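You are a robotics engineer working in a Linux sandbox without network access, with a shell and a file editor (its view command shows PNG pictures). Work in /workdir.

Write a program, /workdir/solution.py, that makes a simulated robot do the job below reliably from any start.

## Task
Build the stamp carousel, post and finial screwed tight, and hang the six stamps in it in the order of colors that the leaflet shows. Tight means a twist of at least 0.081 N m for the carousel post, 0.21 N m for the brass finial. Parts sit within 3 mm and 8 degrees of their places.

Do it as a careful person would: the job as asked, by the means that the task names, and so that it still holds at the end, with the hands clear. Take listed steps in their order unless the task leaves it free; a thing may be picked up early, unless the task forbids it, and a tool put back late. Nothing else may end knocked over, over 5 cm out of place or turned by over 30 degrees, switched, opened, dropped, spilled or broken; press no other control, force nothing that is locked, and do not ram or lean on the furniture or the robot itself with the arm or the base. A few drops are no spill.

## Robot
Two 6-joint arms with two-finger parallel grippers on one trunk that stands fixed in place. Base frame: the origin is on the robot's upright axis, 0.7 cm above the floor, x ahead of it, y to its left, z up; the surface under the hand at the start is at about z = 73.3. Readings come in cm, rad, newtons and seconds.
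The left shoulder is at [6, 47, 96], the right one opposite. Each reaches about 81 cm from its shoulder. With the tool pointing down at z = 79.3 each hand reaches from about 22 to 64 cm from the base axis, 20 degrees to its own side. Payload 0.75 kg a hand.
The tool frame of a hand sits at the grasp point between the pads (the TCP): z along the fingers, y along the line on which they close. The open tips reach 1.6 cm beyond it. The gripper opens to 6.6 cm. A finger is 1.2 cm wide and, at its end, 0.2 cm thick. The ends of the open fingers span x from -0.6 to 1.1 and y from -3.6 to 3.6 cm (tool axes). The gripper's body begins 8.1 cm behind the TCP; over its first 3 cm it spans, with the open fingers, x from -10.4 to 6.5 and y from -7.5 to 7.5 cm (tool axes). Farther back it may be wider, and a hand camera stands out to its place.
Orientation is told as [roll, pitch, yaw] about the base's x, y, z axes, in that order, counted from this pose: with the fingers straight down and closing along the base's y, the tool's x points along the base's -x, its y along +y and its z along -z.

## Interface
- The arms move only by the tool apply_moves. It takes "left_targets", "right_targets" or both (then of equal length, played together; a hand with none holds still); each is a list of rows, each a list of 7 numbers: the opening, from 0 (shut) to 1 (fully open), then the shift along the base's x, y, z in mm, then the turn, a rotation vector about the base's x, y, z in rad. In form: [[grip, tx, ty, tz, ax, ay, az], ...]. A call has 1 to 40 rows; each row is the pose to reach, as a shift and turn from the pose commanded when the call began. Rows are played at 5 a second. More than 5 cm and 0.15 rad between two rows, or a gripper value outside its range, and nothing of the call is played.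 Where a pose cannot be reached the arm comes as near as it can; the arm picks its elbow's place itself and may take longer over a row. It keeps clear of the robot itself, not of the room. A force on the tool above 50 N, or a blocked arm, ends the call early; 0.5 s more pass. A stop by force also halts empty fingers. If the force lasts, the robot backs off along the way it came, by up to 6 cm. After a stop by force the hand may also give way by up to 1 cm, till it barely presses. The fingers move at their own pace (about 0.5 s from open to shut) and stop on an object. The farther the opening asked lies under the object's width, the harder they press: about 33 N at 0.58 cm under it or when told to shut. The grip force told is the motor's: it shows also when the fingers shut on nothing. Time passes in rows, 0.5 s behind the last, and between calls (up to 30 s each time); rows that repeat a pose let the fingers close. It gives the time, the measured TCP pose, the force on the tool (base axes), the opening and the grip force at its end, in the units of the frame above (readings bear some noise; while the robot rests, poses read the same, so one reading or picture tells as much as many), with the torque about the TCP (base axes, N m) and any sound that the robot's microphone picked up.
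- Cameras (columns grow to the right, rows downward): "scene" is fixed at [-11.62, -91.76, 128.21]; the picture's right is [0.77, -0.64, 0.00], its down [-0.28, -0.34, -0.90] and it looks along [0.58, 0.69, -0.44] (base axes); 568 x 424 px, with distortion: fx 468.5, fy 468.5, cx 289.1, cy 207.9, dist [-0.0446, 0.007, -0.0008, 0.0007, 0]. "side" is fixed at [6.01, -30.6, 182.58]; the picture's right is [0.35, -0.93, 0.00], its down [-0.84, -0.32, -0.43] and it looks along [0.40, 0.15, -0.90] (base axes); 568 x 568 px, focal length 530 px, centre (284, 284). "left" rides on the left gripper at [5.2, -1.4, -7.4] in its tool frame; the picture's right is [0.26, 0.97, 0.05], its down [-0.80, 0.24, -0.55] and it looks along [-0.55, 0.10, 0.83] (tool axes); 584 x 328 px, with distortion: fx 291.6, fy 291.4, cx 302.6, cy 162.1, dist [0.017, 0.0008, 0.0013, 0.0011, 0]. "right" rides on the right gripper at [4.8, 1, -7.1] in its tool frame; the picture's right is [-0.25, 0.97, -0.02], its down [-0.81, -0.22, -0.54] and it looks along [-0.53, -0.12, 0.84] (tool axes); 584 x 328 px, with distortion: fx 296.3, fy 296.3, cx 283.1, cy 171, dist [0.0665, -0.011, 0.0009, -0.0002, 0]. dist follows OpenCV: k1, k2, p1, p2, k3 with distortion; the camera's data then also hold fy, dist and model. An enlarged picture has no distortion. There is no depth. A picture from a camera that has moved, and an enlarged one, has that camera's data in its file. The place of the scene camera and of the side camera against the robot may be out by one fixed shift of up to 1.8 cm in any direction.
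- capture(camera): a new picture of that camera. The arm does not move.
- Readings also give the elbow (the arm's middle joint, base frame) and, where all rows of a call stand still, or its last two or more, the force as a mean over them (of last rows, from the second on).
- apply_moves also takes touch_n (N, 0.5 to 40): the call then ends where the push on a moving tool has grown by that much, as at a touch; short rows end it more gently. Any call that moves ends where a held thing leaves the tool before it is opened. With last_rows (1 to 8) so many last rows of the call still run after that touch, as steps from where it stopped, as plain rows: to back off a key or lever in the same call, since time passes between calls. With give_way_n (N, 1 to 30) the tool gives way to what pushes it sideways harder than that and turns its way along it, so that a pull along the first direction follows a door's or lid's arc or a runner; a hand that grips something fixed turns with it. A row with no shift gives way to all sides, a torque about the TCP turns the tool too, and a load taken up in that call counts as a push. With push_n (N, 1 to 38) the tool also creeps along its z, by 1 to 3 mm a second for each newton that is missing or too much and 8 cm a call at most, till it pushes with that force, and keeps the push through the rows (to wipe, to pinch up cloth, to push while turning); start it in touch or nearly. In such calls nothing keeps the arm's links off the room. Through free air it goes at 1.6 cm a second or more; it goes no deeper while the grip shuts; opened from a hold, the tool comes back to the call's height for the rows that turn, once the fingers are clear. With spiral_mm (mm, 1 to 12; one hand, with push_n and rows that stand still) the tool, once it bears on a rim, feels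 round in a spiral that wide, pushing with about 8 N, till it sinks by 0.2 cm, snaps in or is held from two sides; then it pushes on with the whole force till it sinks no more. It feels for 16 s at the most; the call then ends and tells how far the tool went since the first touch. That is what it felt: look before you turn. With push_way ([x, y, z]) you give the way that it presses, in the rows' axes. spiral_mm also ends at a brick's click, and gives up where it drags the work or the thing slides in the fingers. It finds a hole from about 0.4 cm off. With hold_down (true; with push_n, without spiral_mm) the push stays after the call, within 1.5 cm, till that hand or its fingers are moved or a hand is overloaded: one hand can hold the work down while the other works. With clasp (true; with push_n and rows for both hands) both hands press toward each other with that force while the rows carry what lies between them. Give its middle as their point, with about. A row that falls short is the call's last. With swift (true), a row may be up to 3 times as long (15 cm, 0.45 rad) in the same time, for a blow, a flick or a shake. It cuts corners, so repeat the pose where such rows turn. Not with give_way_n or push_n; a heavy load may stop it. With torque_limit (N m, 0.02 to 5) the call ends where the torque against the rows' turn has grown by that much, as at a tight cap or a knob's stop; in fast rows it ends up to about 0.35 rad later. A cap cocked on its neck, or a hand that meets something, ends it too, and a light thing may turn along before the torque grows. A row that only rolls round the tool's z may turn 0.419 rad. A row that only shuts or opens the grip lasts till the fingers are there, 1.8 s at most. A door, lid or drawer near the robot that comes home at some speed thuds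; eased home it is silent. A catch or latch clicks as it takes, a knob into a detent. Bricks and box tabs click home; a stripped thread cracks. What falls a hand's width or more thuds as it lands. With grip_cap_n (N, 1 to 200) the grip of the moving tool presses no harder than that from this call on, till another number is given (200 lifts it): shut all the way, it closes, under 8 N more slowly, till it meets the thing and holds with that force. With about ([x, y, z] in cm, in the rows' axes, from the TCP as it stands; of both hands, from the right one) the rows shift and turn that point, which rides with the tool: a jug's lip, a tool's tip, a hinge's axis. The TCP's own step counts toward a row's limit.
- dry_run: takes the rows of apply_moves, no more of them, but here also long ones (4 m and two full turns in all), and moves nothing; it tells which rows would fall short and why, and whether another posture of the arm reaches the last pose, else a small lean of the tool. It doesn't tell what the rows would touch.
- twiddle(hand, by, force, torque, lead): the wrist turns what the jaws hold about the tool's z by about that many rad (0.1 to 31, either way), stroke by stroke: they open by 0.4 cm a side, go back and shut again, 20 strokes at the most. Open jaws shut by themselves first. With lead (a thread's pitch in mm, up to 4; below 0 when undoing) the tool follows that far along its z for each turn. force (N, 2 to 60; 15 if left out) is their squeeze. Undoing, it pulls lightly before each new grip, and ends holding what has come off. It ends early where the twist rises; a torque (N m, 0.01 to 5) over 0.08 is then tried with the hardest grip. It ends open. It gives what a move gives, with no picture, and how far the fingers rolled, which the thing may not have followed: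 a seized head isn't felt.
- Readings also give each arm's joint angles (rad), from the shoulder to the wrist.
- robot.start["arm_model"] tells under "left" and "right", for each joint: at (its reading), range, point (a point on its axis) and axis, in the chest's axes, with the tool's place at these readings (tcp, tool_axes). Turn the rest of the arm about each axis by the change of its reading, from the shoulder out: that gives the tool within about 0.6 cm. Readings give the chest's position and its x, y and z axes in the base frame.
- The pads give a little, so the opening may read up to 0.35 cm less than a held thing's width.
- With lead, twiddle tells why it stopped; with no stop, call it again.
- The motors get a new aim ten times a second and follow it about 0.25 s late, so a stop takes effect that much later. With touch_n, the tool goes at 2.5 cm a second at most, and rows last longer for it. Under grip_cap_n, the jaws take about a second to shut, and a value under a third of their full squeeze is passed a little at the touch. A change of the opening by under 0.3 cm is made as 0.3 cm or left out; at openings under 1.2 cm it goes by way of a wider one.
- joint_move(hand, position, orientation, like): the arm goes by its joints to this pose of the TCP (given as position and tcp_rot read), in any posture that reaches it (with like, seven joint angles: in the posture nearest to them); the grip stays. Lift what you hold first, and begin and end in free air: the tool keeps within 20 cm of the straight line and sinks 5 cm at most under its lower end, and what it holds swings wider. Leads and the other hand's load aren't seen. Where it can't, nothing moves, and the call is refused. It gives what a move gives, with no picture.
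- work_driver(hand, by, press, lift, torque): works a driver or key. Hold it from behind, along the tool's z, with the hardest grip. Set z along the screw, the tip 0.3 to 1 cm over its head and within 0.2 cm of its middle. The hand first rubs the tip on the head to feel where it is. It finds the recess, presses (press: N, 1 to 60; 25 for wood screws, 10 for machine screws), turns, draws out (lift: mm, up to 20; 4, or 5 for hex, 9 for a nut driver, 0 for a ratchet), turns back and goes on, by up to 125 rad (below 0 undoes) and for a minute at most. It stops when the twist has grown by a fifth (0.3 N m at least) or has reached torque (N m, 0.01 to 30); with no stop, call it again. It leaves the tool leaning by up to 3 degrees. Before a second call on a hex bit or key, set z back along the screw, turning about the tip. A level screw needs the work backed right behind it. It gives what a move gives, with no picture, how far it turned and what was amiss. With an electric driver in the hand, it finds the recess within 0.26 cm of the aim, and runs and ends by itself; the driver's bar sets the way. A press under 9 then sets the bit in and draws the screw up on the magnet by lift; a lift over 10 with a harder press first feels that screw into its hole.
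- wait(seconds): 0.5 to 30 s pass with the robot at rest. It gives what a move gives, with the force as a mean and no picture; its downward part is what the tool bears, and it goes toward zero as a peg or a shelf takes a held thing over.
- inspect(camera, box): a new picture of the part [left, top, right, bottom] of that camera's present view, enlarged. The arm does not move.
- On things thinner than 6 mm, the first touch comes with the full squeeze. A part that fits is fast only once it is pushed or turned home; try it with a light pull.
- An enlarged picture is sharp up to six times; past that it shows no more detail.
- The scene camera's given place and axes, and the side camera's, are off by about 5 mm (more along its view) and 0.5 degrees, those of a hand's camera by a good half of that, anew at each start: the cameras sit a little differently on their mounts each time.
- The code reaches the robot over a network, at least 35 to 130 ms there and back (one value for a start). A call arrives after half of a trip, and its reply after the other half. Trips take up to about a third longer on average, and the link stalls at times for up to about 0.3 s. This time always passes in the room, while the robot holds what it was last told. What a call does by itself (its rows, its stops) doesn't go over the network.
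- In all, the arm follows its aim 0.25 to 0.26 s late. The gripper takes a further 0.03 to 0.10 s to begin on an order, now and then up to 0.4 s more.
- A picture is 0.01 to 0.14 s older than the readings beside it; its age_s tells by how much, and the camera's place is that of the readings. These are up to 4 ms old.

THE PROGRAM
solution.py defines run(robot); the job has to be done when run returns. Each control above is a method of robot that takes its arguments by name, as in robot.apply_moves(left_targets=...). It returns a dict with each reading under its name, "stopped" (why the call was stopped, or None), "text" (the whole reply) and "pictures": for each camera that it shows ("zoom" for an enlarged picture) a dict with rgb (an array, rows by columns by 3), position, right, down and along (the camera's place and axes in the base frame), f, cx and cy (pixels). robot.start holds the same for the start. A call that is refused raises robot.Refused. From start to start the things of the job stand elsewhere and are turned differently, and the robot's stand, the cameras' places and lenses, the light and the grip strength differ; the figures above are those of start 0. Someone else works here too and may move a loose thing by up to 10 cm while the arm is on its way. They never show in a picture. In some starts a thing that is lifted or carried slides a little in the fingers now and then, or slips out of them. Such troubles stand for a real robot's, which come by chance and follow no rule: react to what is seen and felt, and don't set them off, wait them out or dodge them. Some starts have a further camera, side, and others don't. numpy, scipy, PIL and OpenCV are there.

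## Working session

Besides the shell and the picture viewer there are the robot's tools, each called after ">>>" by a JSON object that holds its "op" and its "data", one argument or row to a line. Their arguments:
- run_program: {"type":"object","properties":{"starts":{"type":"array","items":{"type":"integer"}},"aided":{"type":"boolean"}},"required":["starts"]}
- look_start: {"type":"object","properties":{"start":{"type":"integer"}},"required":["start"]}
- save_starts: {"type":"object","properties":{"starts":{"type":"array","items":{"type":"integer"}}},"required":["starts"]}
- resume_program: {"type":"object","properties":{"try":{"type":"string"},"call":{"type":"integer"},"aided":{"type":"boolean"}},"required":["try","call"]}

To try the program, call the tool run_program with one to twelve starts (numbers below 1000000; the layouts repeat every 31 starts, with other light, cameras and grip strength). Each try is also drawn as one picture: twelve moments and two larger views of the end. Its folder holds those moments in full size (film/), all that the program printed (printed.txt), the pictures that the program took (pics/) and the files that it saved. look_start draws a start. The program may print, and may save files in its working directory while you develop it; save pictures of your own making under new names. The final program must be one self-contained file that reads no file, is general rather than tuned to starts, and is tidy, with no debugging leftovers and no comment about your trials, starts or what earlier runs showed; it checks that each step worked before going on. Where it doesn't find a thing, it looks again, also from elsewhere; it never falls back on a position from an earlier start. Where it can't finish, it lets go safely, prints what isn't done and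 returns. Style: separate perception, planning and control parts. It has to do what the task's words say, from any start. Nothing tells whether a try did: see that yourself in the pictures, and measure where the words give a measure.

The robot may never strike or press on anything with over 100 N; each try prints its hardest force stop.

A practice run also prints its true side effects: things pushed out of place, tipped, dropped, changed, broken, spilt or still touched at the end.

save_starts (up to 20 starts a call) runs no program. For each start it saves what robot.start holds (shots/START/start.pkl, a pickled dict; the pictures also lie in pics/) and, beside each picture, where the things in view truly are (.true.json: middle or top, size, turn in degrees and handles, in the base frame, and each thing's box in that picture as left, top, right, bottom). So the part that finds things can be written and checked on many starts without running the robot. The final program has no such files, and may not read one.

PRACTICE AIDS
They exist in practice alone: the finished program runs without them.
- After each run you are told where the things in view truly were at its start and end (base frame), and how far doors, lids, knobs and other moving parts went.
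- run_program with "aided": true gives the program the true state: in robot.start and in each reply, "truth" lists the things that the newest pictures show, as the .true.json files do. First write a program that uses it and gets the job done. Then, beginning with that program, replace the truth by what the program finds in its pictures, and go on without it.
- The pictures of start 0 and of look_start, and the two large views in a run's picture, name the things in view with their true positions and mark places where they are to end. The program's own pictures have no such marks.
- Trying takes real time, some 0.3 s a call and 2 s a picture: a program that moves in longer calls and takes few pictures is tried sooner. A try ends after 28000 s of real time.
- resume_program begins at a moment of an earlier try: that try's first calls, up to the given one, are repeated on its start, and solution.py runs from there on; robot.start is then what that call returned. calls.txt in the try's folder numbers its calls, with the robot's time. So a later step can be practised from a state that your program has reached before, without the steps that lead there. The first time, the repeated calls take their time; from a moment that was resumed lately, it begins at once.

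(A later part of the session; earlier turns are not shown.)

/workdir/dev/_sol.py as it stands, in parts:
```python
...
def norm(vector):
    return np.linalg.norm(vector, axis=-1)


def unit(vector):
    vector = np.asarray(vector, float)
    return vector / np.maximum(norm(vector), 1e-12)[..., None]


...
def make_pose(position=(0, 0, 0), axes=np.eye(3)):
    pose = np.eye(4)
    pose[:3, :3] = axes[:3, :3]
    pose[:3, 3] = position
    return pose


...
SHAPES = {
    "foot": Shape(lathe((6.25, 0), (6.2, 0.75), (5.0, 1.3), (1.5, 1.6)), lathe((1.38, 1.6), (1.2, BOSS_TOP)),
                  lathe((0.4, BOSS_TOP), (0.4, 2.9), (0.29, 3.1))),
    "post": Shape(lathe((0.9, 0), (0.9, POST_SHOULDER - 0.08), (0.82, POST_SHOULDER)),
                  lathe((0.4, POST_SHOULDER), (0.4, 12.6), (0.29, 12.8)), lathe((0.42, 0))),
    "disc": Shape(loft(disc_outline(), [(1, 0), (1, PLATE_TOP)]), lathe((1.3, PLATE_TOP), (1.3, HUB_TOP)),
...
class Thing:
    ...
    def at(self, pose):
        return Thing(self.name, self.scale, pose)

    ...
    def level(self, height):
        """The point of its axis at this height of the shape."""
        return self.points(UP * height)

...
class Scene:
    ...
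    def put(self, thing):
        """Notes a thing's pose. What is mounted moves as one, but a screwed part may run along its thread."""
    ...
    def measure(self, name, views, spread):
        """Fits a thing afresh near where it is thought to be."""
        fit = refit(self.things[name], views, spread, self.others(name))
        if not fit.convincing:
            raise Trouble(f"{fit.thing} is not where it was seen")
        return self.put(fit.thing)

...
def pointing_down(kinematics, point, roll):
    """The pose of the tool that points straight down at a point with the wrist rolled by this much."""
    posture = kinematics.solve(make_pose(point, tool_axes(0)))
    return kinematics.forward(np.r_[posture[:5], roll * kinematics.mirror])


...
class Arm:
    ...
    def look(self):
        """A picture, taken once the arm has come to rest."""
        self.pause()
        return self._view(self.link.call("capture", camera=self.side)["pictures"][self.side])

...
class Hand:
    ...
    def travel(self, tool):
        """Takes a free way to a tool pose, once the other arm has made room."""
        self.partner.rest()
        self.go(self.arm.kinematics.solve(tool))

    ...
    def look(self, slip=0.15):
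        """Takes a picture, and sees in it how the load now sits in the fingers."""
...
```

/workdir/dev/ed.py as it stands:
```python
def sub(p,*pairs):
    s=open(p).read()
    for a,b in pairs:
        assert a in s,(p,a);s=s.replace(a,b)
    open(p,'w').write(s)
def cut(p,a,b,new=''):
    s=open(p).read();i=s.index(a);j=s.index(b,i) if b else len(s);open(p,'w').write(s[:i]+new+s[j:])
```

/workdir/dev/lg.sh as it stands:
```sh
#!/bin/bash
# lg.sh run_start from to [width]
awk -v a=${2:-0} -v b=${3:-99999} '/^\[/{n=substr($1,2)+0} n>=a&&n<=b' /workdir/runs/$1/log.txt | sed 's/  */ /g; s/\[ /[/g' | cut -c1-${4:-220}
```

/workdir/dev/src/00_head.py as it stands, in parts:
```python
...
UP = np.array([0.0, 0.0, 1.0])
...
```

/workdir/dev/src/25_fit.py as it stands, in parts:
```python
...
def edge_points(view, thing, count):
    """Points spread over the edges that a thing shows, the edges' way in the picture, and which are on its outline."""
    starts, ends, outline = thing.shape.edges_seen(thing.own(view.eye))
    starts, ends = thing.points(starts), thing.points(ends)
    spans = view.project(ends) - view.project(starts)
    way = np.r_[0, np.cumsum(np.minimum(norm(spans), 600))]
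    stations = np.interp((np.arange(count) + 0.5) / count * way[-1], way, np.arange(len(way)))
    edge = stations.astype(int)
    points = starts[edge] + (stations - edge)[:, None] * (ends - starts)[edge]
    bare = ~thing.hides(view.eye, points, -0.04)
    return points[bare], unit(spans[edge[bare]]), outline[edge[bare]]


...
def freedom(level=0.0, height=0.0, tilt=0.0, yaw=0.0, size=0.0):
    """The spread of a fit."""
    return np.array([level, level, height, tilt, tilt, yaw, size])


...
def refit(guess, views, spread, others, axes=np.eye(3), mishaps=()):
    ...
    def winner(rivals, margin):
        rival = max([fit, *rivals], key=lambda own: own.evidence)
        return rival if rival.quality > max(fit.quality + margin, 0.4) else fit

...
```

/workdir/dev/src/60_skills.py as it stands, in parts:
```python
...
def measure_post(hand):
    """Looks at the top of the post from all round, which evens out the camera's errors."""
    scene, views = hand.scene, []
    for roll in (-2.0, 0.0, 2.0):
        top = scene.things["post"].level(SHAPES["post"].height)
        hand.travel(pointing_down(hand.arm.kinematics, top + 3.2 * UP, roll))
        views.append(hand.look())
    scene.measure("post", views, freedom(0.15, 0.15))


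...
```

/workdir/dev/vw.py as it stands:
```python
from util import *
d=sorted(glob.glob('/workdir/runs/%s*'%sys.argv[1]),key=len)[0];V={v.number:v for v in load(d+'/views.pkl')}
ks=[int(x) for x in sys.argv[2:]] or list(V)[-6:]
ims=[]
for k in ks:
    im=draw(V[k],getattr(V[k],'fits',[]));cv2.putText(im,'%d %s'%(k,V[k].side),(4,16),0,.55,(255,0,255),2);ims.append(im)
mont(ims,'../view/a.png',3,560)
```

View /workdir/view/a.png

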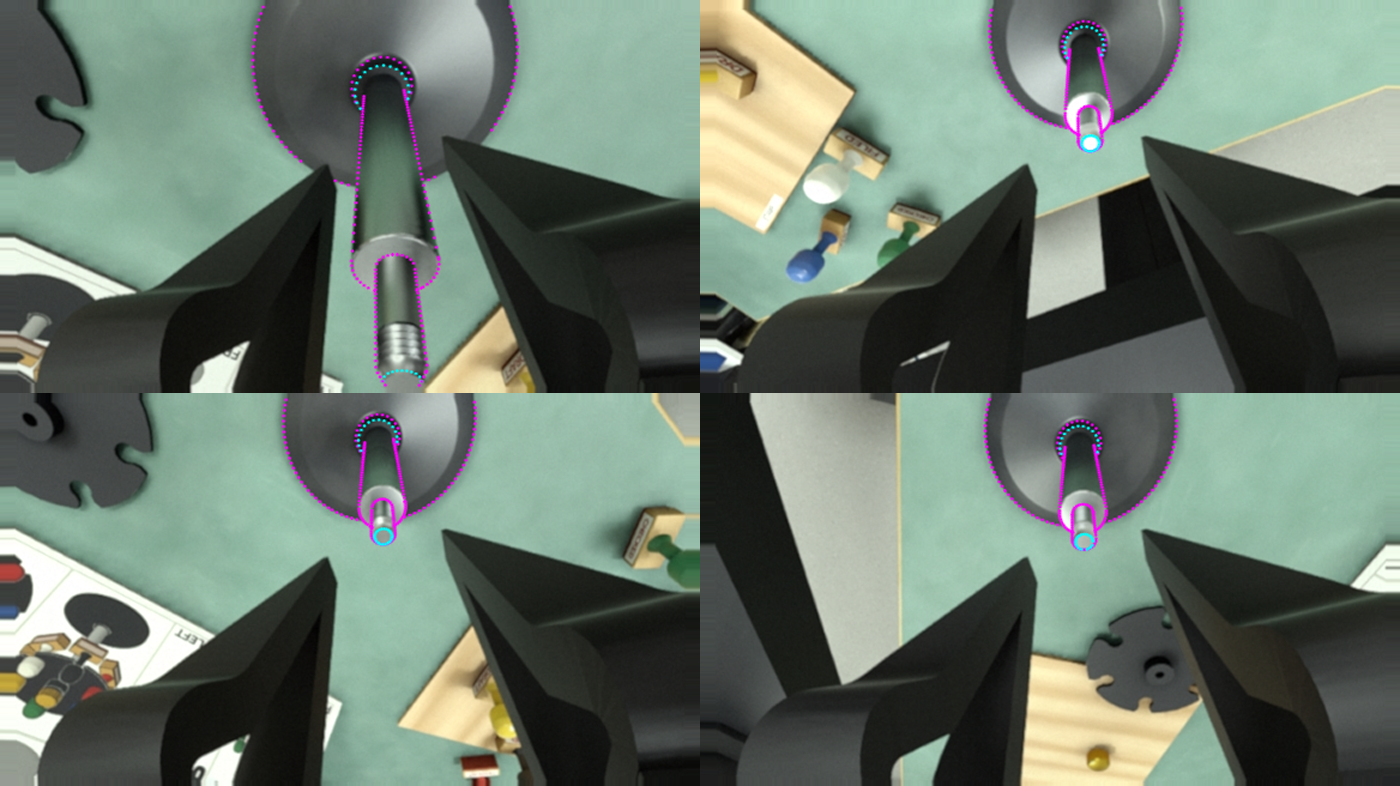

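```bash
cd /workdir/dev && ./lg.sh 035_start7 700 726 170; echo ......; ./lg.sh 035_start7 800 814 170; echo ......; ./lg.sh 035_start7 880 905 170
```

```text
[701] fit q0.84 s0.6 disc p[30.1 -5.76 87.23] lean[0. 0.] yaw34 s0.975 d [-0.1 0.3 0. ] vsT [1 1 0] Tyaw 94 tilt 0
[701] fit q0.59 s0.1 green p[34.76 -8.04 83.39] lean[-0.29 0.26] yaw65 s0.975 d [0.8 0.3 -2.7] vsT [1 2 1] Tyaw -117 tilt 0
[701] fit q0.65 s0.1 green p[34.9 -8.09 83.3 ] lean[-0.29 0.25] yaw66 s0.975 d [2.1 -0.2 -3.6] vsT [3 1 0] Tyaw -117 tilt 0
[701] SITS True [-0.4 0.9 -0.4] [-0.3 -0.3 1.2] TRUE tan 0.5 rad 0.7 dz -1.4 yaw -1 tilt 0
[702] STEP hang the yellow stamp cpu 26
[702] HOP yellow left tilt 33 cost 2.6 [30.42 -10.82 83.43] True
[703] go left [0.44 0.36 1.88 0.78 0.82 -1.72] [0.1 -0.2 1. ]
[705] fit q0.46 s0.4 yellow p[40.98 15.4 75.21] lean[0. 0.] yaw-17 s0.975 d [0.5 -0.9 -0.6] vsT [1 1 -1] Tyaw 162 tilt 0
[705] fit q0.50 s0.4 yellow p[40.97 15.35 75.17] lean[0. 0.] yaw-16 s0.975 d [0.4 -1.5 -1. ] vsT [1 0 -2] Tyaw 162 tilt 0
[706] move err [0.2 0.5 0.9] left p[41.07 17.28 84.1 ] lean[-1.15 -31.83] F[-4.9 4. 3.5] M[0.04 0.21 -0.25] w3.92 g0
[707] move err [-1.2 0.1 0.6] left p[40.87 15.57 81.58] lean[-1.2 -31.77] F[-10.4 7.1 4.8] M[0.01 0.21 -0.23] w3.92 g0
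[709] fit q0.47 s1.0 yellow p[40.99 15.42 75.23] lean[0. 0.] yaw-19 s0.975 d [0.1 0.2 0.2] vsT [1 1 -1] Tyaw 162 tilt 0
[709] fit q0.49 s1.0 yellow p[40.99 15.43 75.23] lean[0. 0.] yaw-20 s0.975 d [0.1 0.3 0.2] vsT [1 1 -1] Tyaw 162 tilt 0
[710] settle True 1 [-0.1 0.1 -0.8]
[711] shut -0.15 left p[41.02 15.57 81.49] lean[-2.05 -31.68] F[-6.6 3.1 3.5] M[-0.06 0.17 -0.01] w2.29 g34
[712] move err [0.1 1. -0.7] left p[41.03 15.67 86.42] lean[-1.98 -31.72] F[-1.4 0.1 -9. ] M[-0.01 -0.27 0.25] w2.29 g34
[714] fit q0.58 s0.6 yellow p[41. 15.65 80.18] lean[0.58 -1.6 ] yaw-18 s0.975 d [0.1 0.1 0.6] vsT [1 2 -1] Tyaw 162 tilt 0
[714] fit q0.57 s0.5 yellow p[40.99 15.66 80.18] lean[0.64 -1.58] yaw-19 s0.975 d [0.1 0.2 0.6] vsT [1 2 -1] Tyaw 162 tilt 0
[714] fit q0.58 s0.5 yellow p[41. 15.64 80.17] lean[0.55 -1.66] yaw-19 s0.975 d [0.1 -0. 4. ] vsT [1 1 -1] Tyaw 162 tilt 0
[714] fit q0.54 s0.6 yellow p[41.01 15.63 80.16] lean[0.5 -1.79] yaw-19 s0.975 d [0.1 -0.2 7.4] vsT [1 1 -1] Tyaw 162 tilt 0
[714] in hand [0.36 0.03 0.88] [-33. 0.7 -46.9] w 2.29
[715] go left [1.11 0.19 1.8 0.14 0.54 -0.24] [-1.2 0. -0.1]
[717] fit q0.72 s0.6 yellow p[27.38 1.15 89.37] lean[-0.67 1.08] yaw3 s0.975 d [0. 0.4 -0. ] vsT [1 2 -1] Tyaw -176 tilt 2
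[717] in hand [0.43 0.04 0.84] [-31.9 0.5 -47.6] w 2.29
[717] fit q0.86 s0.4 disc p[30.07 -5.73 87.24] lean[0. 0.] yaw34 s0.975 d [-0.3 0.3 0.1] vsT [1 2 0] Tyaw 94 tilt 0
[718] go left [1.18 0.78 0.91 0.03 0.87 -0.07] [0.1 0.1 0.7]
[719] move err [0.9 0.2 0.3] left p[30.57 -13.48 90.38] lean[10.84 -29.85] F[11.3 -26.1 -0.7] M[0.29 0.22 0. ] w2.29 g33
[721] fit q0.72 s0.2 yellow p[30.67 -13.48 84.01] lean[0.3 -2.16] yaw4 s0.975 d [0.4 -0.9 -0.6] vsT [1 1 0] Tyaw -176 tilt 1
[721] in hand [0.33 0.04 0.98] [-33.4 0.4 -46.6] w 2.29
[721] fit q0.86 s0.4 disc p[30.07 -5.73 87.24] lean[0. 0.] yaw34 s0.975 d [0. -0. -0.] vsT [1 2 0] Tyaw 94 tilt 0
[722] settle True 1 [-0. -0.3 0.3]
[723] move err [-0.2 -0.1 -0.6] left p[30.23 -10.53 90.34] lean[10.7 -31.47] F[9.6 -21.6 -2.4] M[0.38 0.09 -0.06] w2.29 g33
[725] fit q0.64 s0.1 yellow p[30.37 -10.77 84.04] lean[0.09 -0.64] yaw3 s0.975 d [0.1 0.1 -0. ] vsT [2 1 -1] Tyaw -176 tilt 2
[725] in hand [0.33 0.04 0.98] [-33.7 0.1 -46.4] w 2.29
[725] fit q0.00 s0.0 disc p[30.07 -5.73 87.24] lean[0. 0.] yaw34 s0.975 d [0. 0. 0.] vsT [1 2 0] Tyaw 94 tilt 0
[725] fit q0.00 s0.0 disc p[30.07 -5.73 87.24] lean[0. 0.] yaw34 s0.975 d [0. 0. 0.] vsT [1 2 0] Tyaw 94 tilt 0
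[725] fit q0.38 s0.0 disc p[30.06 -5.76 87.26] lean[0. 0.] yaw11 s0.975 d [-0.1 -0.3 0.1] vsT [1 1 0] Tyaw 94 tilt 0
[725] fit q0.00 s0.0 disc p[30.07 -5.73 87.24] lean[0. 0.] yaw22 s0.975 d [0. 0. 0.] vsT [1 2 0] Tyaw 94 tilt 0
[725] fit q0.00 s0.0 disc p[30.06 -5.76 87.26] lean[0. 0.] yaw46 s0.975 d [-0.1 -0.3 0.1] vsT [1 1 0] Tyaw 94 tilt 0
[725] fit q0.00 s0.0 disc p[30.07 -5.73 87.24] lean[0. 0.] yaw56 s0.975 d [0. 0. 0.] vsT [1 2 0] Tyaw 94 tilt 0
[725] TROUBLE the disc is not where it was seen
[726] move err [-0.3 0.6 -1.2] left p[30.22 -10.45 90.28] lean[11.04 -31.9 ] F[9.6 -21.3 -2.7] M[0.32 0.19 -0.03] w2.29 g33
......
[800] move err [0.2 0.4 -1.6] left p[37.69 20.84 86.3 ] lean[-26.2 -17.91] F[-1.4 1.1 -8.6] M[-0.13 -0.31 0.22] w2.29 g33
[802] fit q0.65 s0.6 yellow p[37.7 20.84 80.1 ] lean[-0.4 -0.58] yaw-41 s0.975 d [0.1 -0.1 0.8] vsT [1 1 0] Tyaw 136 tilt 1
[802] in hand [0.47 0.03 0.8 ] [-32.1 0.5 -47.4] w 2.29
[803] go left [0.86 0.54 1.25 0.54 1.02 -1.12] [0.1 0.7 1. ]
[805] fit q0.69 s0.6 yellow p[36.45 -1.87 89.35] lean[-0.35 -0.85] yaw3 s0.975 d [-0.2 -0.9 -0.9] vsT [1 1 -1] Tyaw -179 tilt 0
[805] in hand [0.42 0.02 0.93] [-32.6 0.4 -47.1] w 2.29
[805] fit q0.88 s0.2 disc p[30.15 -5.68 87.33] lean[0. 0.] yaw34 s0.975 d [0.6 1.9 1.2] vsT [1 2 1] Tyaw 94 tilt 0
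[806] go left [1.08 0.87 0.73 0.41 1.07 -0.79] [-0.3 -0.6 7.2]
[807] move err [-0.2 -0.2 -1.7] left p[30.62 -13.37 90.33] lean[-5.8 -31.99] F[14.1 -27.3 -1.6] M[0.33 0.08 -0.15] w2.29 g33
[809] fit q0.70 s0.2 yellow p[30.66 -13.54 83.99] lean[0.14 0.27] yaw3 s0.975 d [0.1 -0.1 0. ] vsT [1 0 0] Tyaw -178 tilt 1
[809] in hand [0.43 0.04 0.93] [-32.2 0.5 -47.4] w 2.29
[809] fit q0.89 s0.2 disc p[30.15 -5.68 87.33] lean[0. 0.] yaw34 s0.975 d [-0. 0. -0.] vsT [1 2 1] Tyaw 94 tilt 0
[810] settle True 1 [0.5 0.4 0.2]
[811] move err [-0.3 -0.1 -1.5] left p[30.42 -10.59 90.35] lean[-5.37 -31.92] F[12.1 -22.7 -1.2] M[0.25 0.06 -0.18] w2.29 g33
[813] fit q0.61 s0.1 yellow p[30.48 -10.7 84.06] lean[-0.12 0.4 ] yaw3 s0.975 d [0. 0.5 0.2] vsT [1 1 0] Tyaw -178 tilt 1
[813] in hand [0.46 0.03 0.88] [-31.9 0.4 -47.6] w 2.29
[813] fit q0.00 s0.0 disc p[30.15 -5.68 87.33] lean[0. 0.] yaw34 s0.975 d [0. 0. 0.] vsT [1 2 1] Tyaw 94 tilt 0
[813] fit q0.00 s0.0 disc p[30.15 -5.68 87.33] lean[0. 0.] yaw34 s0.975 d [0. 0. 0.] vsT [1 2 1] Tyaw 94 tilt 0
[813] fit q0.00 s0.0 disc p[30.07 -5.69 87.29] lean[0. 0.] yaw11 s0.975 d [-0.7 -0.1 -0.4] vsT [1 2 1] Tyaw 94 tilt 0
[813] fit q0.00 s0.0 disc p[30.07 -5.68 87.3 ] lean[0. 0.] yaw23 s0.975 d [-0.8 0. -0.2] vsT [1 2 1] Tyaw 94 tilt 0
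[813] fit q0.00 s0.0 disc p[30.15 -5.68 87.33] lean[0. 0.] yaw45 s0.975 d [0. 0. 0.] vsT [1 2 1] Tyaw 94 tilt 0
[813] fit q0.00 s0.0 disc p[30.15 -5.68 87.33] lean[0. 0.] yaw57 s0.975 d [0. 0. 0.] vsT [1 2 1] Tyaw 94 tilt 0
[813] TROUBLE the disc is not where it was seen
[814] move err [0.8 0.1 -0. ] left p[30.53 -10.62 90.47] lean[-5.24 -31.57] F[-10.9 19.4 -1.2] M[-0.28 -0.09 0.13] w2.29 g34
......
[880] go left [1.01 0.53 1.59 -0.52 1.35 2.23] [-0.1 0.3 0.5]
[882] fit q0.68 s0.4 yellow p[37.77 20.91 74.97] lean[1.04 0.99] yaw133 s0.975 d [1. 2.6 -2.2] vsT [2 4 -4] Tyaw -46 tilt 0
[883] move err [0.2 0.2 0.4] left p[37. 19.52 83.86] lean[15.85 26.27] F[2.4 -4.5 4.4] M[0.25 0.19 0.17] w3.89 g0
[884] move err [0.5 -0.3 0.4] left p[37.86 20.86 81.32] lean[15.9 26.11] F[0.9 -3. 5. ] M[0.22 0.15 0.19] w3.89 g0
[886] fit q0.65 s1.0 yellow p[37.74 20.78 75.09] lean[0.84 1.55] yaw133 s0.975 d [-0.5 -0.9 1.2] vsT [2 3 -2] Tyaw -46 tilt 0
[889] settle True 3 [-0.2 -0. -0.4]
[890] shut -0.15 left p[37.74 20.77 81.36] lean[15.77 26.34] F[-4.6 5.9 4.8] M[0.36 0.13 0.22] w2.29 g33
[891] move err [-0.9 -0. -1. ] left p[37.65 20.77 86.25] lean[15.52 26.26] F[0.7 1.7 -7.8] M[-0.26 -0.18 -0.17] w2.29 g33
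[893] fit q0.71 s0.6 yellow p[37.56 20.75 80.03] lean[1.16 2.06] yaw132 s0.975 d [-0.6 -0.2 0.8] vsT [1 3 -2] Tyaw -46 tilt 0
[893] in hand [0.38 0.04 0.85] [-32.5 0.7 -47.2] w 2.29
[894] go left [1.11 0.2 1.79 0.1 0.56 -0.18] [-0.3 0.8 -0.1]
[896] fit q0.70 s0.6 yellow p[27.4 1.24 89.46] lean[-0.42 1.29] yaw4 s0.975 d [-0.5 1.2 0.8] vsT [2 2 0] Tyaw -175 tilt 2
[896] in hand [0.49 0.04 0.68] [-31.3 0.7 -48. ] w 2.29
[896] fit q0.86 s0.4 disc p[30.09 -5.7 87.26] lean[0. 0.] yaw34 s0.975 d [-0. 1.5 0.3] vsT [1 2 0] Tyaw 94 tilt 0
[897] go left [1.19 0.79 0.87 0.02 0.9 -0.06] [-0.8 -0. -0.1]
[898] move err [-0.2 -0.5 -1.1] left p[30.52 -13.65 90.15] lean[10.6 -29.13] F[11.7 -26.5 -1.3] M[0.36 0.09 -0.03] w2.29 g33
[900] fit q0.66 s0.2 yellow p[30.55 -13.55 83.96] lean[0.52 -2.03] yaw3 s0.975 d [0.3 -0.8 -0.6] vsT [1 0 0] Tyaw -176 tilt 0
[900] in hand [0.4 0.04 0.81] [-32.7 0.7 -47. ] w 2.29
[900] fit q0.86 s0.4 disc p[30.09 -5.7 87.26] lean[0. 0.] yaw34 s0.975 d [-0. 0. 0.] vsT [1 2 0] Tyaw 94 tilt 0
[901] settle True 1 [0.1 0. 0.1]
[902] move err [-0.6 0.1 0.1] left p[30.25 -10.64 90.33] lean[11.18 -30.87] F[8.6 -21.7 -3.3] M[0.4 0.11 -0.06] w2.29 g33
[904] fit q0.64 s0.1 yellow p[30.36 -10.72 84.15] lean[-0.24 -0.21] yaw3 s0.975 d [0. 0.3 0. ] vsT [1 1 0] Tyaw -176 tilt 2
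[904] in hand [0.41 0.04 0.8 ] [-32.9 0.5 -46.9] w 2.29
[904] fit q0.00 s0.0 disc p[30.09 -5.7 87.26] lean[0. 0.] yaw34 s0.975 d [0. 0. 0.] vsT [1 2 0] Tyaw 94 tilt 0
[904] fit q0.00 s0.0 disc p[30.09 -5.7 87.26] lean[0. 0.] yaw34 s0.975 d [0. 0. 0.] vsT [1 2 0] Tyaw 94 tilt 0
[904] fit q0.49 s0.0 disc p[30.06 -5.74 87.27] lean[0. 0.] yaw11 s0.975 d [-0.3 -0.4 0.1] vsT [1 2 1] Tyaw 94 tilt 0
[904] fit q0.00 s0.0 disc p[30.09 -5.7 87.26] lean[0. 0.] yaw22 s0.975 d [0. 0. 0.] vsT [1 2 0] Tyaw 94 tilt 0
[904] fit q0.61 s0.0 disc p[30.06 -5.76 87.27] lean[0. 0.] yaw46 s0.975 d [-0.3 -0.6 0.1] vsT [1 1 1] Tyaw 94 tilt 0
[904] fit q0.50 s0.0 disc p[30.08 -5.74 87.28] lean[0. 0.] yaw57 s0.975 d [-0.1 -0.4 0.2] vsT [1 2 1] Tyaw 94 tilt 0
[904] TROUBLE the yellow stamp does not go into its slot
[905] move err [-3. -1.4 0.8] left p[31.05 -10.7 90.41] lean[17.46 -27.82] F[-7.8 18.6 -0.4] M[-0.33 0.02 -0.04] w2.29 g33
```

```bash
cd /workdir/dev && sed -i "s/getattr(V\[k\],'fits',\[\])/list({t.name:t for t in getattr(V[k],'fits',[])[::-1]}.values())/" vw.py && OMP_NUM_THREADS=1 python3 vw.py 035_start7 717 721 725 813 904 1039; ./lg.sh 035_start8 596 604 150; ./lg.sh 035_start8 732 736 150;  ./lg.sh 035_start8 824 824 150
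```

```text
[597] fit q0.67 s0.2 yellow p[38.03 -11.49 83.53] lean[0.4 0.2] yaw-130 s0.923 d [0.6 -1. -0.6] vsT [3 1 -1] Tyaw 50 tilt 2
[597] in hand [0.43 0.04 0.95] [-33.2 0.1 -46.7] w 2.16
[597] fit q0.82 s0.4 disc p[32.12 -6.49 86.61] lean[0. -0.] yaw80 s0.923 d [-0. 0. 0.] vsT [1 1 0] Tyaw 139 tilt 0
[601] settle True 4 [0.5 0.2 0.3]
[602] move err [-0.2 1.1 -1.4] left p[35.61 -9.34 89.58] lean[18.2 -27.58] F[12. -21.9 -3.3] M[0.31 0.19 0.04] w2.16 g33
[604] fit q0.61 s0.1 yellow p[35.71 -9.44 83.58] lean[-0.07 -0.41] yaw-131 s0.923 d [-0.1 -0. -0.1] vsT [2 1 0] Tyaw 49 tilt 1
[604] in hand [0.43 0.02 0.96] [-33.3 -0.1 -46.6] w 2.16
[604] fit q0.00 s0.0 disc p[32.12 -6.49 86.61] lean[0. -0.] yaw80 s0.923 d [0. 0. 0.] vsT [1 1 0] Tyaw 139 tilt 0
[604] fit q0.00 s0.0 disc p[32.12 -6.49 86.61] lean[0. -0.] yaw80 s0.923 d [0. 0. 0.] vsT [1 1 0] Tyaw 139 tilt 0
[604] fit q0.00 s0.0 disc p[32.12 -6.49 86.61] lean[0. -0.] yaw57 s0.923 d [0. 0. 0.] vsT [1 1 0] Tyaw 139 tilt 0
[604] fit q0.00 s0.0 disc p[32.12 -6.49 86.61] lean[0. -0.] yaw68 s0.923 d [0. 0. 0.] vsT [1 1 0] Tyaw 139 tilt 0
[604] fit q0.00 s0.0 disc p[32.12 -6.49 86.61] lean[0. -0.] yaw91 s0.923 d [0. 0. 0.] vsT [1 1 0] Tyaw 139 tilt 0
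[604] fit q0.00 s0.0 disc p[32.12 -6.49 86.61] lean[0. -0.] yaw103 s0.923 d [0. 0. 0.] vsT [1 1 0] Tyaw 139 tilt 0
[604] TROUBLE the disc is not where it was seen
[733] settle True 3 [0.4 -0.6 -0.2]
[734] move err [-0.9 0.6 -0.7] left p[31.19 -11.57 90. ] lean[2.41 -28.12] F[11. -25.3 -1.9] M[0.4 0.09 -0.1 ] w2.10 g33
[736] fit q0.83 s0.2 red p[31.13 -11.06 83.67] lean[0.04 -0.12] yaw-10 s0.923 d [0.1 0. -0. ] vsT [2 1 0] Tyaw -10 tilt 1
[736] in hand [1.12 0.02 0.95] [-28.4 -0.3 -49.8] w 2.1
[736] fit q0.00 s0.0 disc p[32.12 -6.42 86.61] lean[0. -0.] yaw80 s0.923 d [0. 0. 0.] vsT [1 2 0] Tyaw 139 tilt 0
[736] fit q0.00 s0.0 disc p[32.12 -6.42 86.61] lean[0. -0.] yaw80 s0.923 d [0. 0. 0.] vsT [1 2 0] Tyaw 139 tilt 0
[736] fit q0.36 s0.0 disc p[32.18 -6.45 86.63] lean[0. -0.] yaw57 s0.923 d [0.5 -0.3 0.2] vsT [2 1 1] Tyaw 139 tilt 0
[736] fit q0.62 s0.0 disc p[32.17 -6.47 86.63] lean[0. -0.] yaw68 s0.923 d [0.5 -0.5 0.3] vsT [2 1 1] Tyaw 139 tilt 0
[736] fit q0.67 s0.0 disc p[32.18 -6.47 86.62] lean[0. -0.] yaw90 s0.923 d [0.6 -0.5 0.2] vsT [2 1 1] Tyaw 139 tilt 0
[736] fit q0.43 s0.0 disc p[32.17 -6.46 86.63] lean[0. -0.] yaw103 s0.923 d [0.5 -0.4 0.3] vsT [2 1 1] Tyaw 139 tilt 0
[736] TROUBLE the red stamp does not go into its slot
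[824] fit q0.67 s0.1 red p[31.9 -11.13 83.65] lean[-0.02 -0.42] yaw-3 s0.923 d [-0.1 0.3 0.1] vsT [3 1 -1] Tyaw -2 tilt 2
[824] in hand [0.45 0.05 0.94] [-33.5 0.2 -46.4] w 2.16
[824] fit q0.00 s0.0 disc p[32.11 -6.44 86.62] lean[0. -0.] yaw87 s0.923 d [0. 0. 0.] vsT [1 2 1] Tyaw 147 tilt 0
[824] fit q0.00 s0.0 disc p[32.11 -6.44 86.62] lean[0. -0.] yaw87 s0.923 d [0. 0. 0.] vsT [1 2 1] Tyaw 147 tilt 0
[824] fit q0.29 s0.0 disc p[32.14 -6.39 86.62] lean[0. -0.] yaw65 s0.923 d [0.3 0.5 -0. ] vsT [1 2 1] Tyaw 147 tilt 0
[824] fit q0.00 s0.0 disc p[32.11 -6.44 86.62] lean[0. -0.] yaw76 s0.923 d [0. 0. 0.] vsT [1 2 1] Tyaw 147 tilt 0
[824] fit q0.00 s0.0 disc p[32.11 -6.44 86.62] lean[0. -0.] yaw99 s0.923 d [0. 0. 0.] vsT [1 2 1] Tyaw 147 tilt 0
[824] fit q0.35 s0.0 disc p[32.15 -6.43 86.62] lean[0. -0.] yaw108 s0.923 d [0.4 0.1 -0. ] vsT [1 2 1] Tyaw 147 tilt 0
[824] TROUBLE the disc is not where it was seen
```

View /workdir/view/a.png

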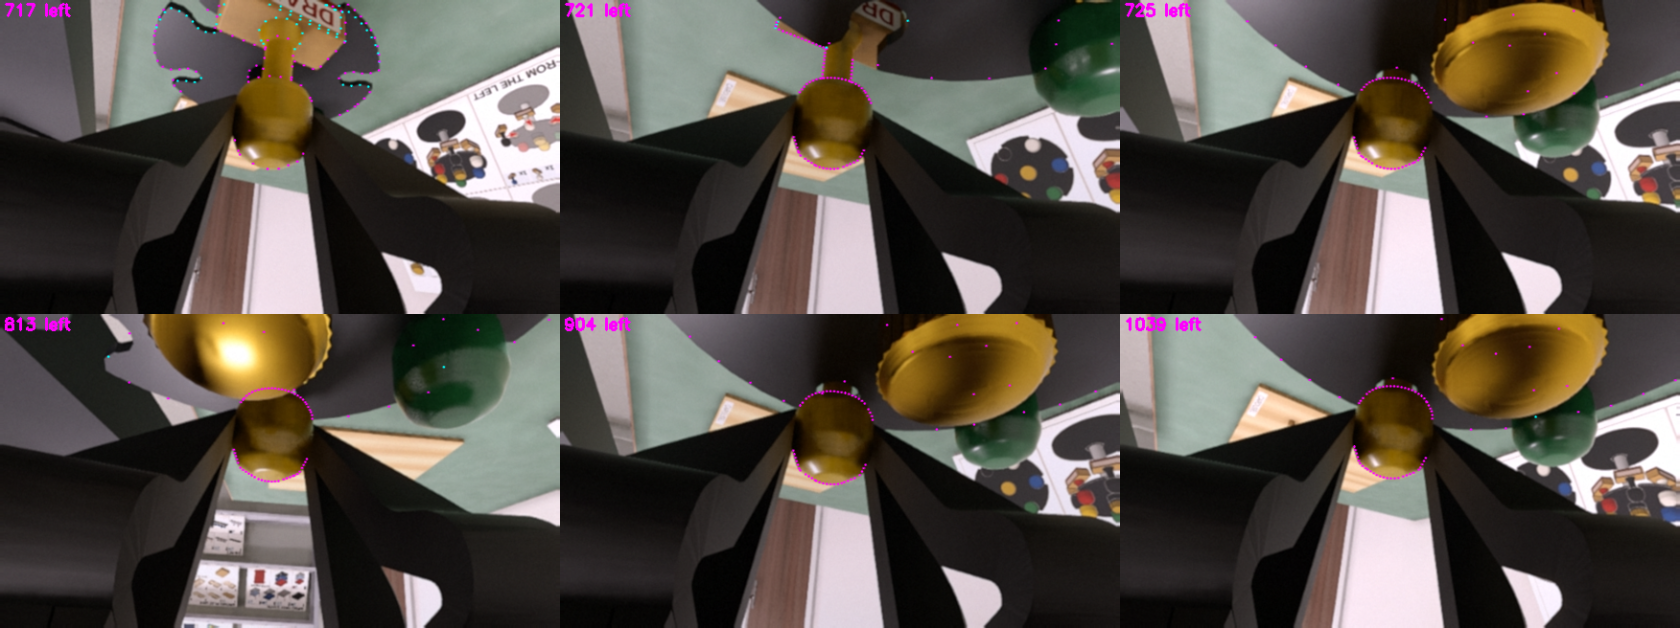

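```bash
cd /workdir/dev && cat > e1.py <<'E'
from ed import *
sub('src/25_fit.py',
("    way = np.r_[0, np.cumsum(np.minimum(norm(spans), 600))]\n","    way = np.r_[0, np.cumsum(norm(unit(ends - view.eye) - unit(starts - view.eye)))]\n"),
("        return rival if rival.quality > max(fit.quality + margin, 0.4) else fit","        return rival if rival.quality > max(fit.quality + margin, 0.4) and rival.seen > 0.15 else fit"))
sub('src/60_skills.py',
('''    scene, views = hand.scene, []
    for roll in (-2.0, 0.0, 2.0):
        top = scene.things["post"].level(SHAPES["post"].height)
        hand.travel(pointing_down(hand.arm.kinematics, top + 3.2 * UP, roll))
        views.append(hand.look())
    scene.measure("post", views, freedom(0.15, 0.15))
''','''    post, places = hand.scene.things["post"], []
    for roll in (-2.1, 0.0, 2.1):
        hand.travel(pointing_down(hand.arm.kinematics, post.level(post.shape.height) + 3.2 * UP, roll))
        places.append(hand.scene.measure("post", [hand.look()], freedom(0.25, 0.1)).level(0))
    hand.scene.put(post.at(make_pose(np.mean(places, axis=0), post.pose)))
'''))
E
python3 e1.py; ./lg.sh 035_start23 560 600 170; grep -A12 "SURVEY" ../runs/035_start23/log.txt | cut -c1-150 | sed -n 1,45p
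```

```text
[561] fit q0.69 s1.0 finial p[46.18 -10.75 88.21] lean[0. -0.] yaw-12 s0.997 d [-1.2 -2.1 0.4] vsT [4 -5 2] Tyaw 132 tilt 0
[561] fit q0.50 s1.0 finial p[46.38 -10.35 88.4 ] lean[-21.16 -21.55] yaw-12 s0.997 d [-1.8 0.3 0.4] vsT [2 -5 2] Tyaw 132 tilt 0
[561] fit q0.47 s1.0 finial p[46. -10.57 88.33] lean[10.35 -17.12] yaw-10 s0.997 d [-0. -1.2 0.5] vsT [4 -7 3] Tyaw 132 tilt 0
[561] fit q0.56 s1.0 finial p[45.97 -10.65 88.39] lean[29.79 3.11] yaw-18 s0.997 d [3. 1.5 0.3] vsT [7 -4 2] Tyaw 132 tilt 0
[561] fit q0.62 s1.0 finial p[46.12 -10.91 88.29] lean[26.44 11.39] yaw-15 s0.997 d [3.9 0.4 -0.6] vsT [8 -5 1] Tyaw 132 tilt 0
[561] fit q0.54 s1.0 finial p[46.22 -11.06 88.36] lean[13.96 27.09] yaw-13 s0.997 d [2.7 1.6 0. ] vsT [7 -4 2] Tyaw 132 tilt 0
[561] fit q0.45 s1.0 finial p[46.36 -11.09 88.38] lean[-17.08 26.52] yaw-7 s0.997 d [-1.3 1.3 0. ] vsT [3 -4 2] Tyaw 132 tilt 0
[561] fit q0.54 s1.0 finial p[46.58 -10.8 88.37] lean[-29.59 -0.52] yaw-17 s0.997 d [-1.2 -0.5 0.2] vsT [3 -6 2] Tyaw 132 tilt 0
[561] fit q0.53 s1.0 finial p[46.5 -10.46 88.37] lean[-25.4 -15.9] yaw-17 s0.997 d [-1.3 0.1 0.1] vsT [3 -5 2] Tyaw 132 tilt 0
[562] settle True 1 [-1. 0.2 0.5]
[563] shut -0.02 right p[46.39 -10.46 90.15] lean[0.32 0.3 ] F[7.1 5.5 -0.7] M[-0.23 0.43 -0.01] w2.73 g32
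[564] bear 7.0 moved [0.2 -0.3 -0.2] right p[46.41 -10.49 90.13] lean[0.21 0.35] F[-14.1 -11.5 13.4] M[-0.22 -0.14 -0.03] w2.73 g33
[582] bear 0 moved [0. 0.3 0.2] right p[46.41 -10.46 90.15] lean[0.23 0.35] F[4.1 3.4 -8.8] M[-0.16 0.17 -0.01] w2.73 g33
[583] turn 0.30357775165175527 moved [1.8 0.9 1.3] 18 33 26* 33 31* 34 30* 40 34* [6.7 6.4 -4.1] foo[45.9, -10.2, 75.1]/-135/0 fin[45.9, -10.2, 89.0]/127/0
[584] move err [0.1 -0.9 -0.4] right p[46.41 -10.55 93.11] lean[0.16 0.65] F[1.2 1.2 -6.5] M[0.03 -0.18 0.03] w4.22 g0
[585] move err [0.7 -1.4 0.4] right p[46.48 -10.72 96.15] lean[0.27 0.79] F[-0.4 0. -6.9] M[0.12 -0.33 0.01] w4.22 g0
[587] fit q0.44 s0.5 disc p[46.26 -10.69 86.54] lean[-0. 0.] yaw60 s0.997 d [0.7 0.6 0.1] vsT [5 -6 1] Tyaw -11 tilt 0
[587] fit q0.92 s0.5 disc p[46.25 -10.69 86.53] lean[-0. 0.] yaw49 s0.997 d [0.7 0.6 0.1] vsT [5 -6 1] Tyaw -11 tilt 0
[588] STEP hang the green stamp cpu 29
[588] TROUBLE there is no way to take the green stamp to its place
[589] go right [0.73 0.72 0.87 -0. 1.55 -2.4 ] [-0.6 -1.1 2.7]
[591] fit q0.67 s1.0 finial p[46.24 -10.52 87.95] lean[-0. 0.] yaw-24 s0.997 d [-0.1 1.7 -2.6] vsT [3 -3 0] Tyaw 127 tilt 0
[591] fit q0.66 s0.8 finial p[46.2 -10.01 87.69] lean[-20.13 -24.49] yaw-24 s0.997 d [-4. 0.8 -4.3] vsT [-1 -2 -5] Tyaw 127 tilt 0
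[591] fit q0.89 s0.7 finial p[45.65 -9.92 87.49] lean[13.51 -25.45] yaw-21 s0.997 d [-3.5 1.5 -6. ] vsT [0 -2 -7] Tyaw 127 tilt 0
[591] fit q0.81 s1.0 finial p[45.48 -10.24 87.69] lean[25.52 -8.57] yaw-26 s0.997 d [-3.2 1.3 -3.8] vsT [0 -2 -4] Tyaw 127 tilt 0
[591] fit q0.89 s0.8 finial p[45.47 -10.5 87.51] lean[25.61 7.84] yaw-27 s0.997 d [-3.3 1.5 -5.6] vsT [0 -2 -6] Tyaw 127 tilt 0
[591] fit q0.74 s0.9 finial p[45.73 -10.8 87.75] lean[13.3 30.17] yaw-24 s0.997 d [-2.8 2.5 -3.9] vsT [1 -1 -4] Tyaw 127 tilt 0
[591] fit q0.84 s0.9 finial p[46.21 -10.73 87.81] lean[-17.39 21.68] yaw-23 s0.997 d [-3.3 1.6 -2.7] vsT [0 -2 -3] Tyaw 127 tilt 0
[591] fit q0.86 s1.0 finial p[46.31 -10.63 87.83] lean[-23.13 15.31] yaw-21 s0.997 d [-3.3 1.6 -2.5] vsT [0 -2 -3] Tyaw 127 tilt 0
[591] fit q0.77 s0.9 finial p[46.36 -10.37 87.71] lean[-30.61 -4.66] yaw-27 s0.997 d [-4.2 0.7 -4. ] vsT [-1 -2 -5] Tyaw 127 tilt 0
[594] fit q0.00 s0.0 finial p[46.31 -10.63 87.83] lean[-23.13 15.31] yaw-21 s0.997 d [0. 0. 0.] vsT [0 -2 -3] Tyaw 127 tilt 0
[594] fit q0.00 s0.0 finial p[46.31 -10.63 87.83] lean[-23.13 15.31] yaw-21 s0.997 d [0. 0. 0.] vsT [0 -2 -3] Tyaw 127 tilt 0
[594] fit q0.00 s0.0 finial p[46.46 -10.16 87.89] lean[-31.37 -11.58] yaw-21 s0.997 d [0. 0. 0.] vsT [0 -2 -3] Tyaw 127 tilt 0
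[594] fit q0.00 s0.0 finial p[46.12 -10.18 87.74] lean[-12.17 -10.38] yaw-20 s0.997 d [0. 0. 0.] vsT [0 -2 -3] Tyaw 127 tilt 0
[594] fit q0.00 s0.0 finial p[45.87 -10.45 87.71] lean[2.26 4.77] yaw-24 s0.997 d [0. 0. 0.] vsT [0 -2 -3] Tyaw 127 tilt 0
[594] fit q0.00 s0.0 finial p[45.85 -10.8 87.8 ] lean[3.48 24.99] yaw-27 s0.997 d [0. 0. 0.] vsT [0 -2 -3] Tyaw 127 tilt 0
[594] fit q0.00 s0.0 finial p[46.07 -11.03 87.98] lean[-9.23 38.45] yaw-21 s0.997 d [0. 0. 0.] vsT [0 -2 -3] Tyaw 127 tilt 0
[594] fit q0.00 s0.0 finial p[46.41 -11.01 88.13] lean[-28.42 37.25] yaw-13 s0.997 d [0. 0. 0.] vsT [0 -2 -3] Tyaw 127 tilt 0
[594] fit q0.00 s0.0 finial p[46.66 -10.75 88.16] lean[-42.86 22.1 ] yaw-16 s0.997 d [0. 0. 0.] vsT [0 -2 -3] Tyaw 127 tilt 0
[594] fit q0.00 s0.0 finial p[46.68 -10.4 88.06] lean[-44.08 1.88] yaw-23 s0.997 d [0. 0. 0.] vsT [0 -2 -3] Tyaw 127 tilt 0
[594] TROUBLE the finial is not where it was seen
[597] move err [0.4 -0.2 -1. ] right p[46.23 -10.77 97.08] lean[0.11 -0.19] F[-14.2 -12.4 -5.1] M[0.3 -0.2 0.01] w4.22 g0
[598] move err [0.8 0.3 0.7] right p[46.3 -10.73 100.15] lean[0.21 -0.07] F[-19.8 -19.3 -8.2] M[0.3 -0.15 0.05] w4.22 g0
[599] go right [-0.09 -0.39 2.03 -0. 1.4 0. ] [-0.7 0.5 -0.6]
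[114] SURVEY missing [] table 73.7 s 0.9966022112635748 
      leaflet p[83.39 19.77 86.8 ] lean[  3.67 -57.18] yaw4 s1.000 None 
      foot p[53.09 -3.13 73.67] lean[0. 0.] yaw0 s0.997 vsT [ 5 -4  1] Tyaw -118 tilt 0 
      disc p[ 67.1  -38.67  74.16] lean[-0.5   0.03] yaw34 s0.997 vsT [ 1 -7  1] Tyaw -25 tilt 0 
      green p[54.19 15.27 73.51] lean[0. 0.] yaw77 s0.997 vsT [ 8 -4 -1] Tyaw -102 tilt 0 
      blue p[47.28 41.22 74.09] lean[0. 0.] yaw55 s0.997 vsT [11 -3 -1] Tyaw -124 tilt 0 
      yellow p[56.61 41.59 74.08] lean[0. 0.] yaw-18 s0.997 vsT [11 -4 -1] Tyaw 161 tilt 0 
      black p[63.87 40.24 73.95] lean[0. 0.] yaw110 s0.997 vsT [12 -6 -2] Tyaw -70 tilt 0 
      red p[41.53 21.36 73.63] lean[0. 0.] yaw72 s0.997 vsT [ 8 -3  1] Tyaw -107 tilt 0 
      white p[54.87 23.6  74.08] lean[0. 0.] yaw126 s0.997 vsT [ 9 -5 -1] Tyaw -52 tilt 0 
      post p[ 50.24 -25.64  74.11] lean[0. 0.] yaw0 s0.997 vsT [ 2 -5  0] Tyaw -73 tilt 0 
      finial p[ 69.99 -22.72  74.04] lean[0. 0.] yaw0 s0.997 vsT [ 4 -6 -1] Tyaw 19 tilt 0
[116]    go left [ 0.83  0.8   1.29 -0.07  0.36  0.1 ] [-1.3  2.5  0.7]
--
[645] SURVEY missing ['foot'] table 73.7 s 0.9966022112635748 
      leaflet p[83.39 19.77 86.8 ] lean[  3.67 -57.18] yaw4 s1.000 None 
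      foot p[ 52.15 -14.49  85.86] lean[-23.13  15.31] yaw-6 s0.997 vsT [ 56 -39 121] Tyaw -135 tilt 0 
      green p[54.19 15.27 73.51] lean[0. 0.] yaw77 s0.997 vsT [ 8 -4 -1] Tyaw -102 tilt 0 
      blue p[47.28 41.22 74.09] lean[0. 0.] yaw55 s0.997 vsT [11 -3 -1] Tyaw -124 tilt 0 
      yellow p[56.61 41.59 74.08] lean[0. 0.] yaw-18 s0.997 vsT [11 -4 -1] Tyaw 161 tilt 0 
      black p[63.87 40.24 73.95] lean[0. 0.] yaw110 s0.997 vsT [12 -6 -2] Tyaw -70 tilt 0 
      red p[41.53 21.36 73.63] lean[0. 0.] yaw72 s0.997 vsT [ 8 -3  1] Tyaw -107 tilt 0 
      white p[54.87 23.6  74.08] lean[0. 0.] yaw126 s0.997 vsT [ 9 -5 -1] Tyaw -52 tilt 0 
      post p[ 51.24 -13.89  87.83] lean[-23.13  15.31] yaw-116 s0.997 vsT [ 28 -20 111] Tyaw 79 tilt 0 
      disc p[ 46.99 -11.08  97.03] lean[-23.13  15.31] yaw51 s0.997 vsT [  9  -8 105] Tyaw -11 tilt 0 
      finial p[ 46.31 -10.63  87.83] lean[-23.13  15.31] yaw-21 s0.997 vsT [ 0 -2 -3] Tyaw 127 tilt 0
[646]    go left [0.16 0.07 1.57 0.   1.71 0.  ] [-0.6 -0.6  0.7]
--
[689] SURVEY missing ['foot'] table 73.7 s 0.9966022112635748 
      leaflet p[83.39 19.77 86.8 ] lean[  3.67 -57.18] yaw4 s1.000 None 
      foot p[ 52.15 -14.49  85.86] lean[-23.13  15.31] yaw-6 s0.997 vsT [ 56 -39 121] Tyaw -135 tilt 0 
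      green p[54.19 15.27 73.51] lean[0. 0.] yaw77 s0.997 vsT [ 8 -4 -1] Tyaw -102 tilt 0 
      blue p[47.28 41.22 74.09] lean[0. 0.] yaw55 s0.997 vsT [11 -3 -1] Tyaw -124 tilt 0 
      yellow p[56.61 41.59 74.08] lean[0. 0.] yaw-18 s0.997 vsT [11 -4 -1] Tyaw 161 tilt 0 
      black p[63.87 40.24 73.95] lean[0. 0.] yaw110 s0.997 vsT [12 -6 -2] Tyaw -70 tilt 0 
      red p[41.53 21.36 73.63] lean[0. 0.] yaw72 s0.997 vsT [ 8 -3  1] Tyaw -107 tilt 0 
      white p[54.87 23.6  74.08] lean[0. 0.] yaw126 s0.997 vsT [ 9 -5 -1] Tyaw -52 tilt 0 
      post p[ 51.24 -13.89  87.83] lean[-23.13  15.31] yaw-116 s0.997 vsT [ 28 -20 111] Tyaw 79 tilt 0 
      disc p[ 46.99 -11.08  97.03] lean[-23.13  15.31] yaw51 s0.997 vsT [  9  -8 105] Tyaw -11 tilt 0 
      finial p[ 46.31 -10.63  87.83] lean[-23.13  15.31] yaw-21 s0.997 vsT [ 0 -2 -3] Tyaw 127 tilt 0
[690]    go left [-0.19  0.17  1.43  0.    1.74  0.  ] [-2.2  0.4  0.3]
--
[733] SURVEY missing ['foot'] table 73.7 s 0.9966022112635748 
      leaflet p[83.39 19.77 86.8 ] lean[  3.67 -57.18] yaw4 s1.000 None 
      foot p[ 52.15 -14.49  85.86] lean[-23.13  15.31] yaw-6 s0.997 vsT [ 56 -39 121] Tyaw -135 tilt 0 
```

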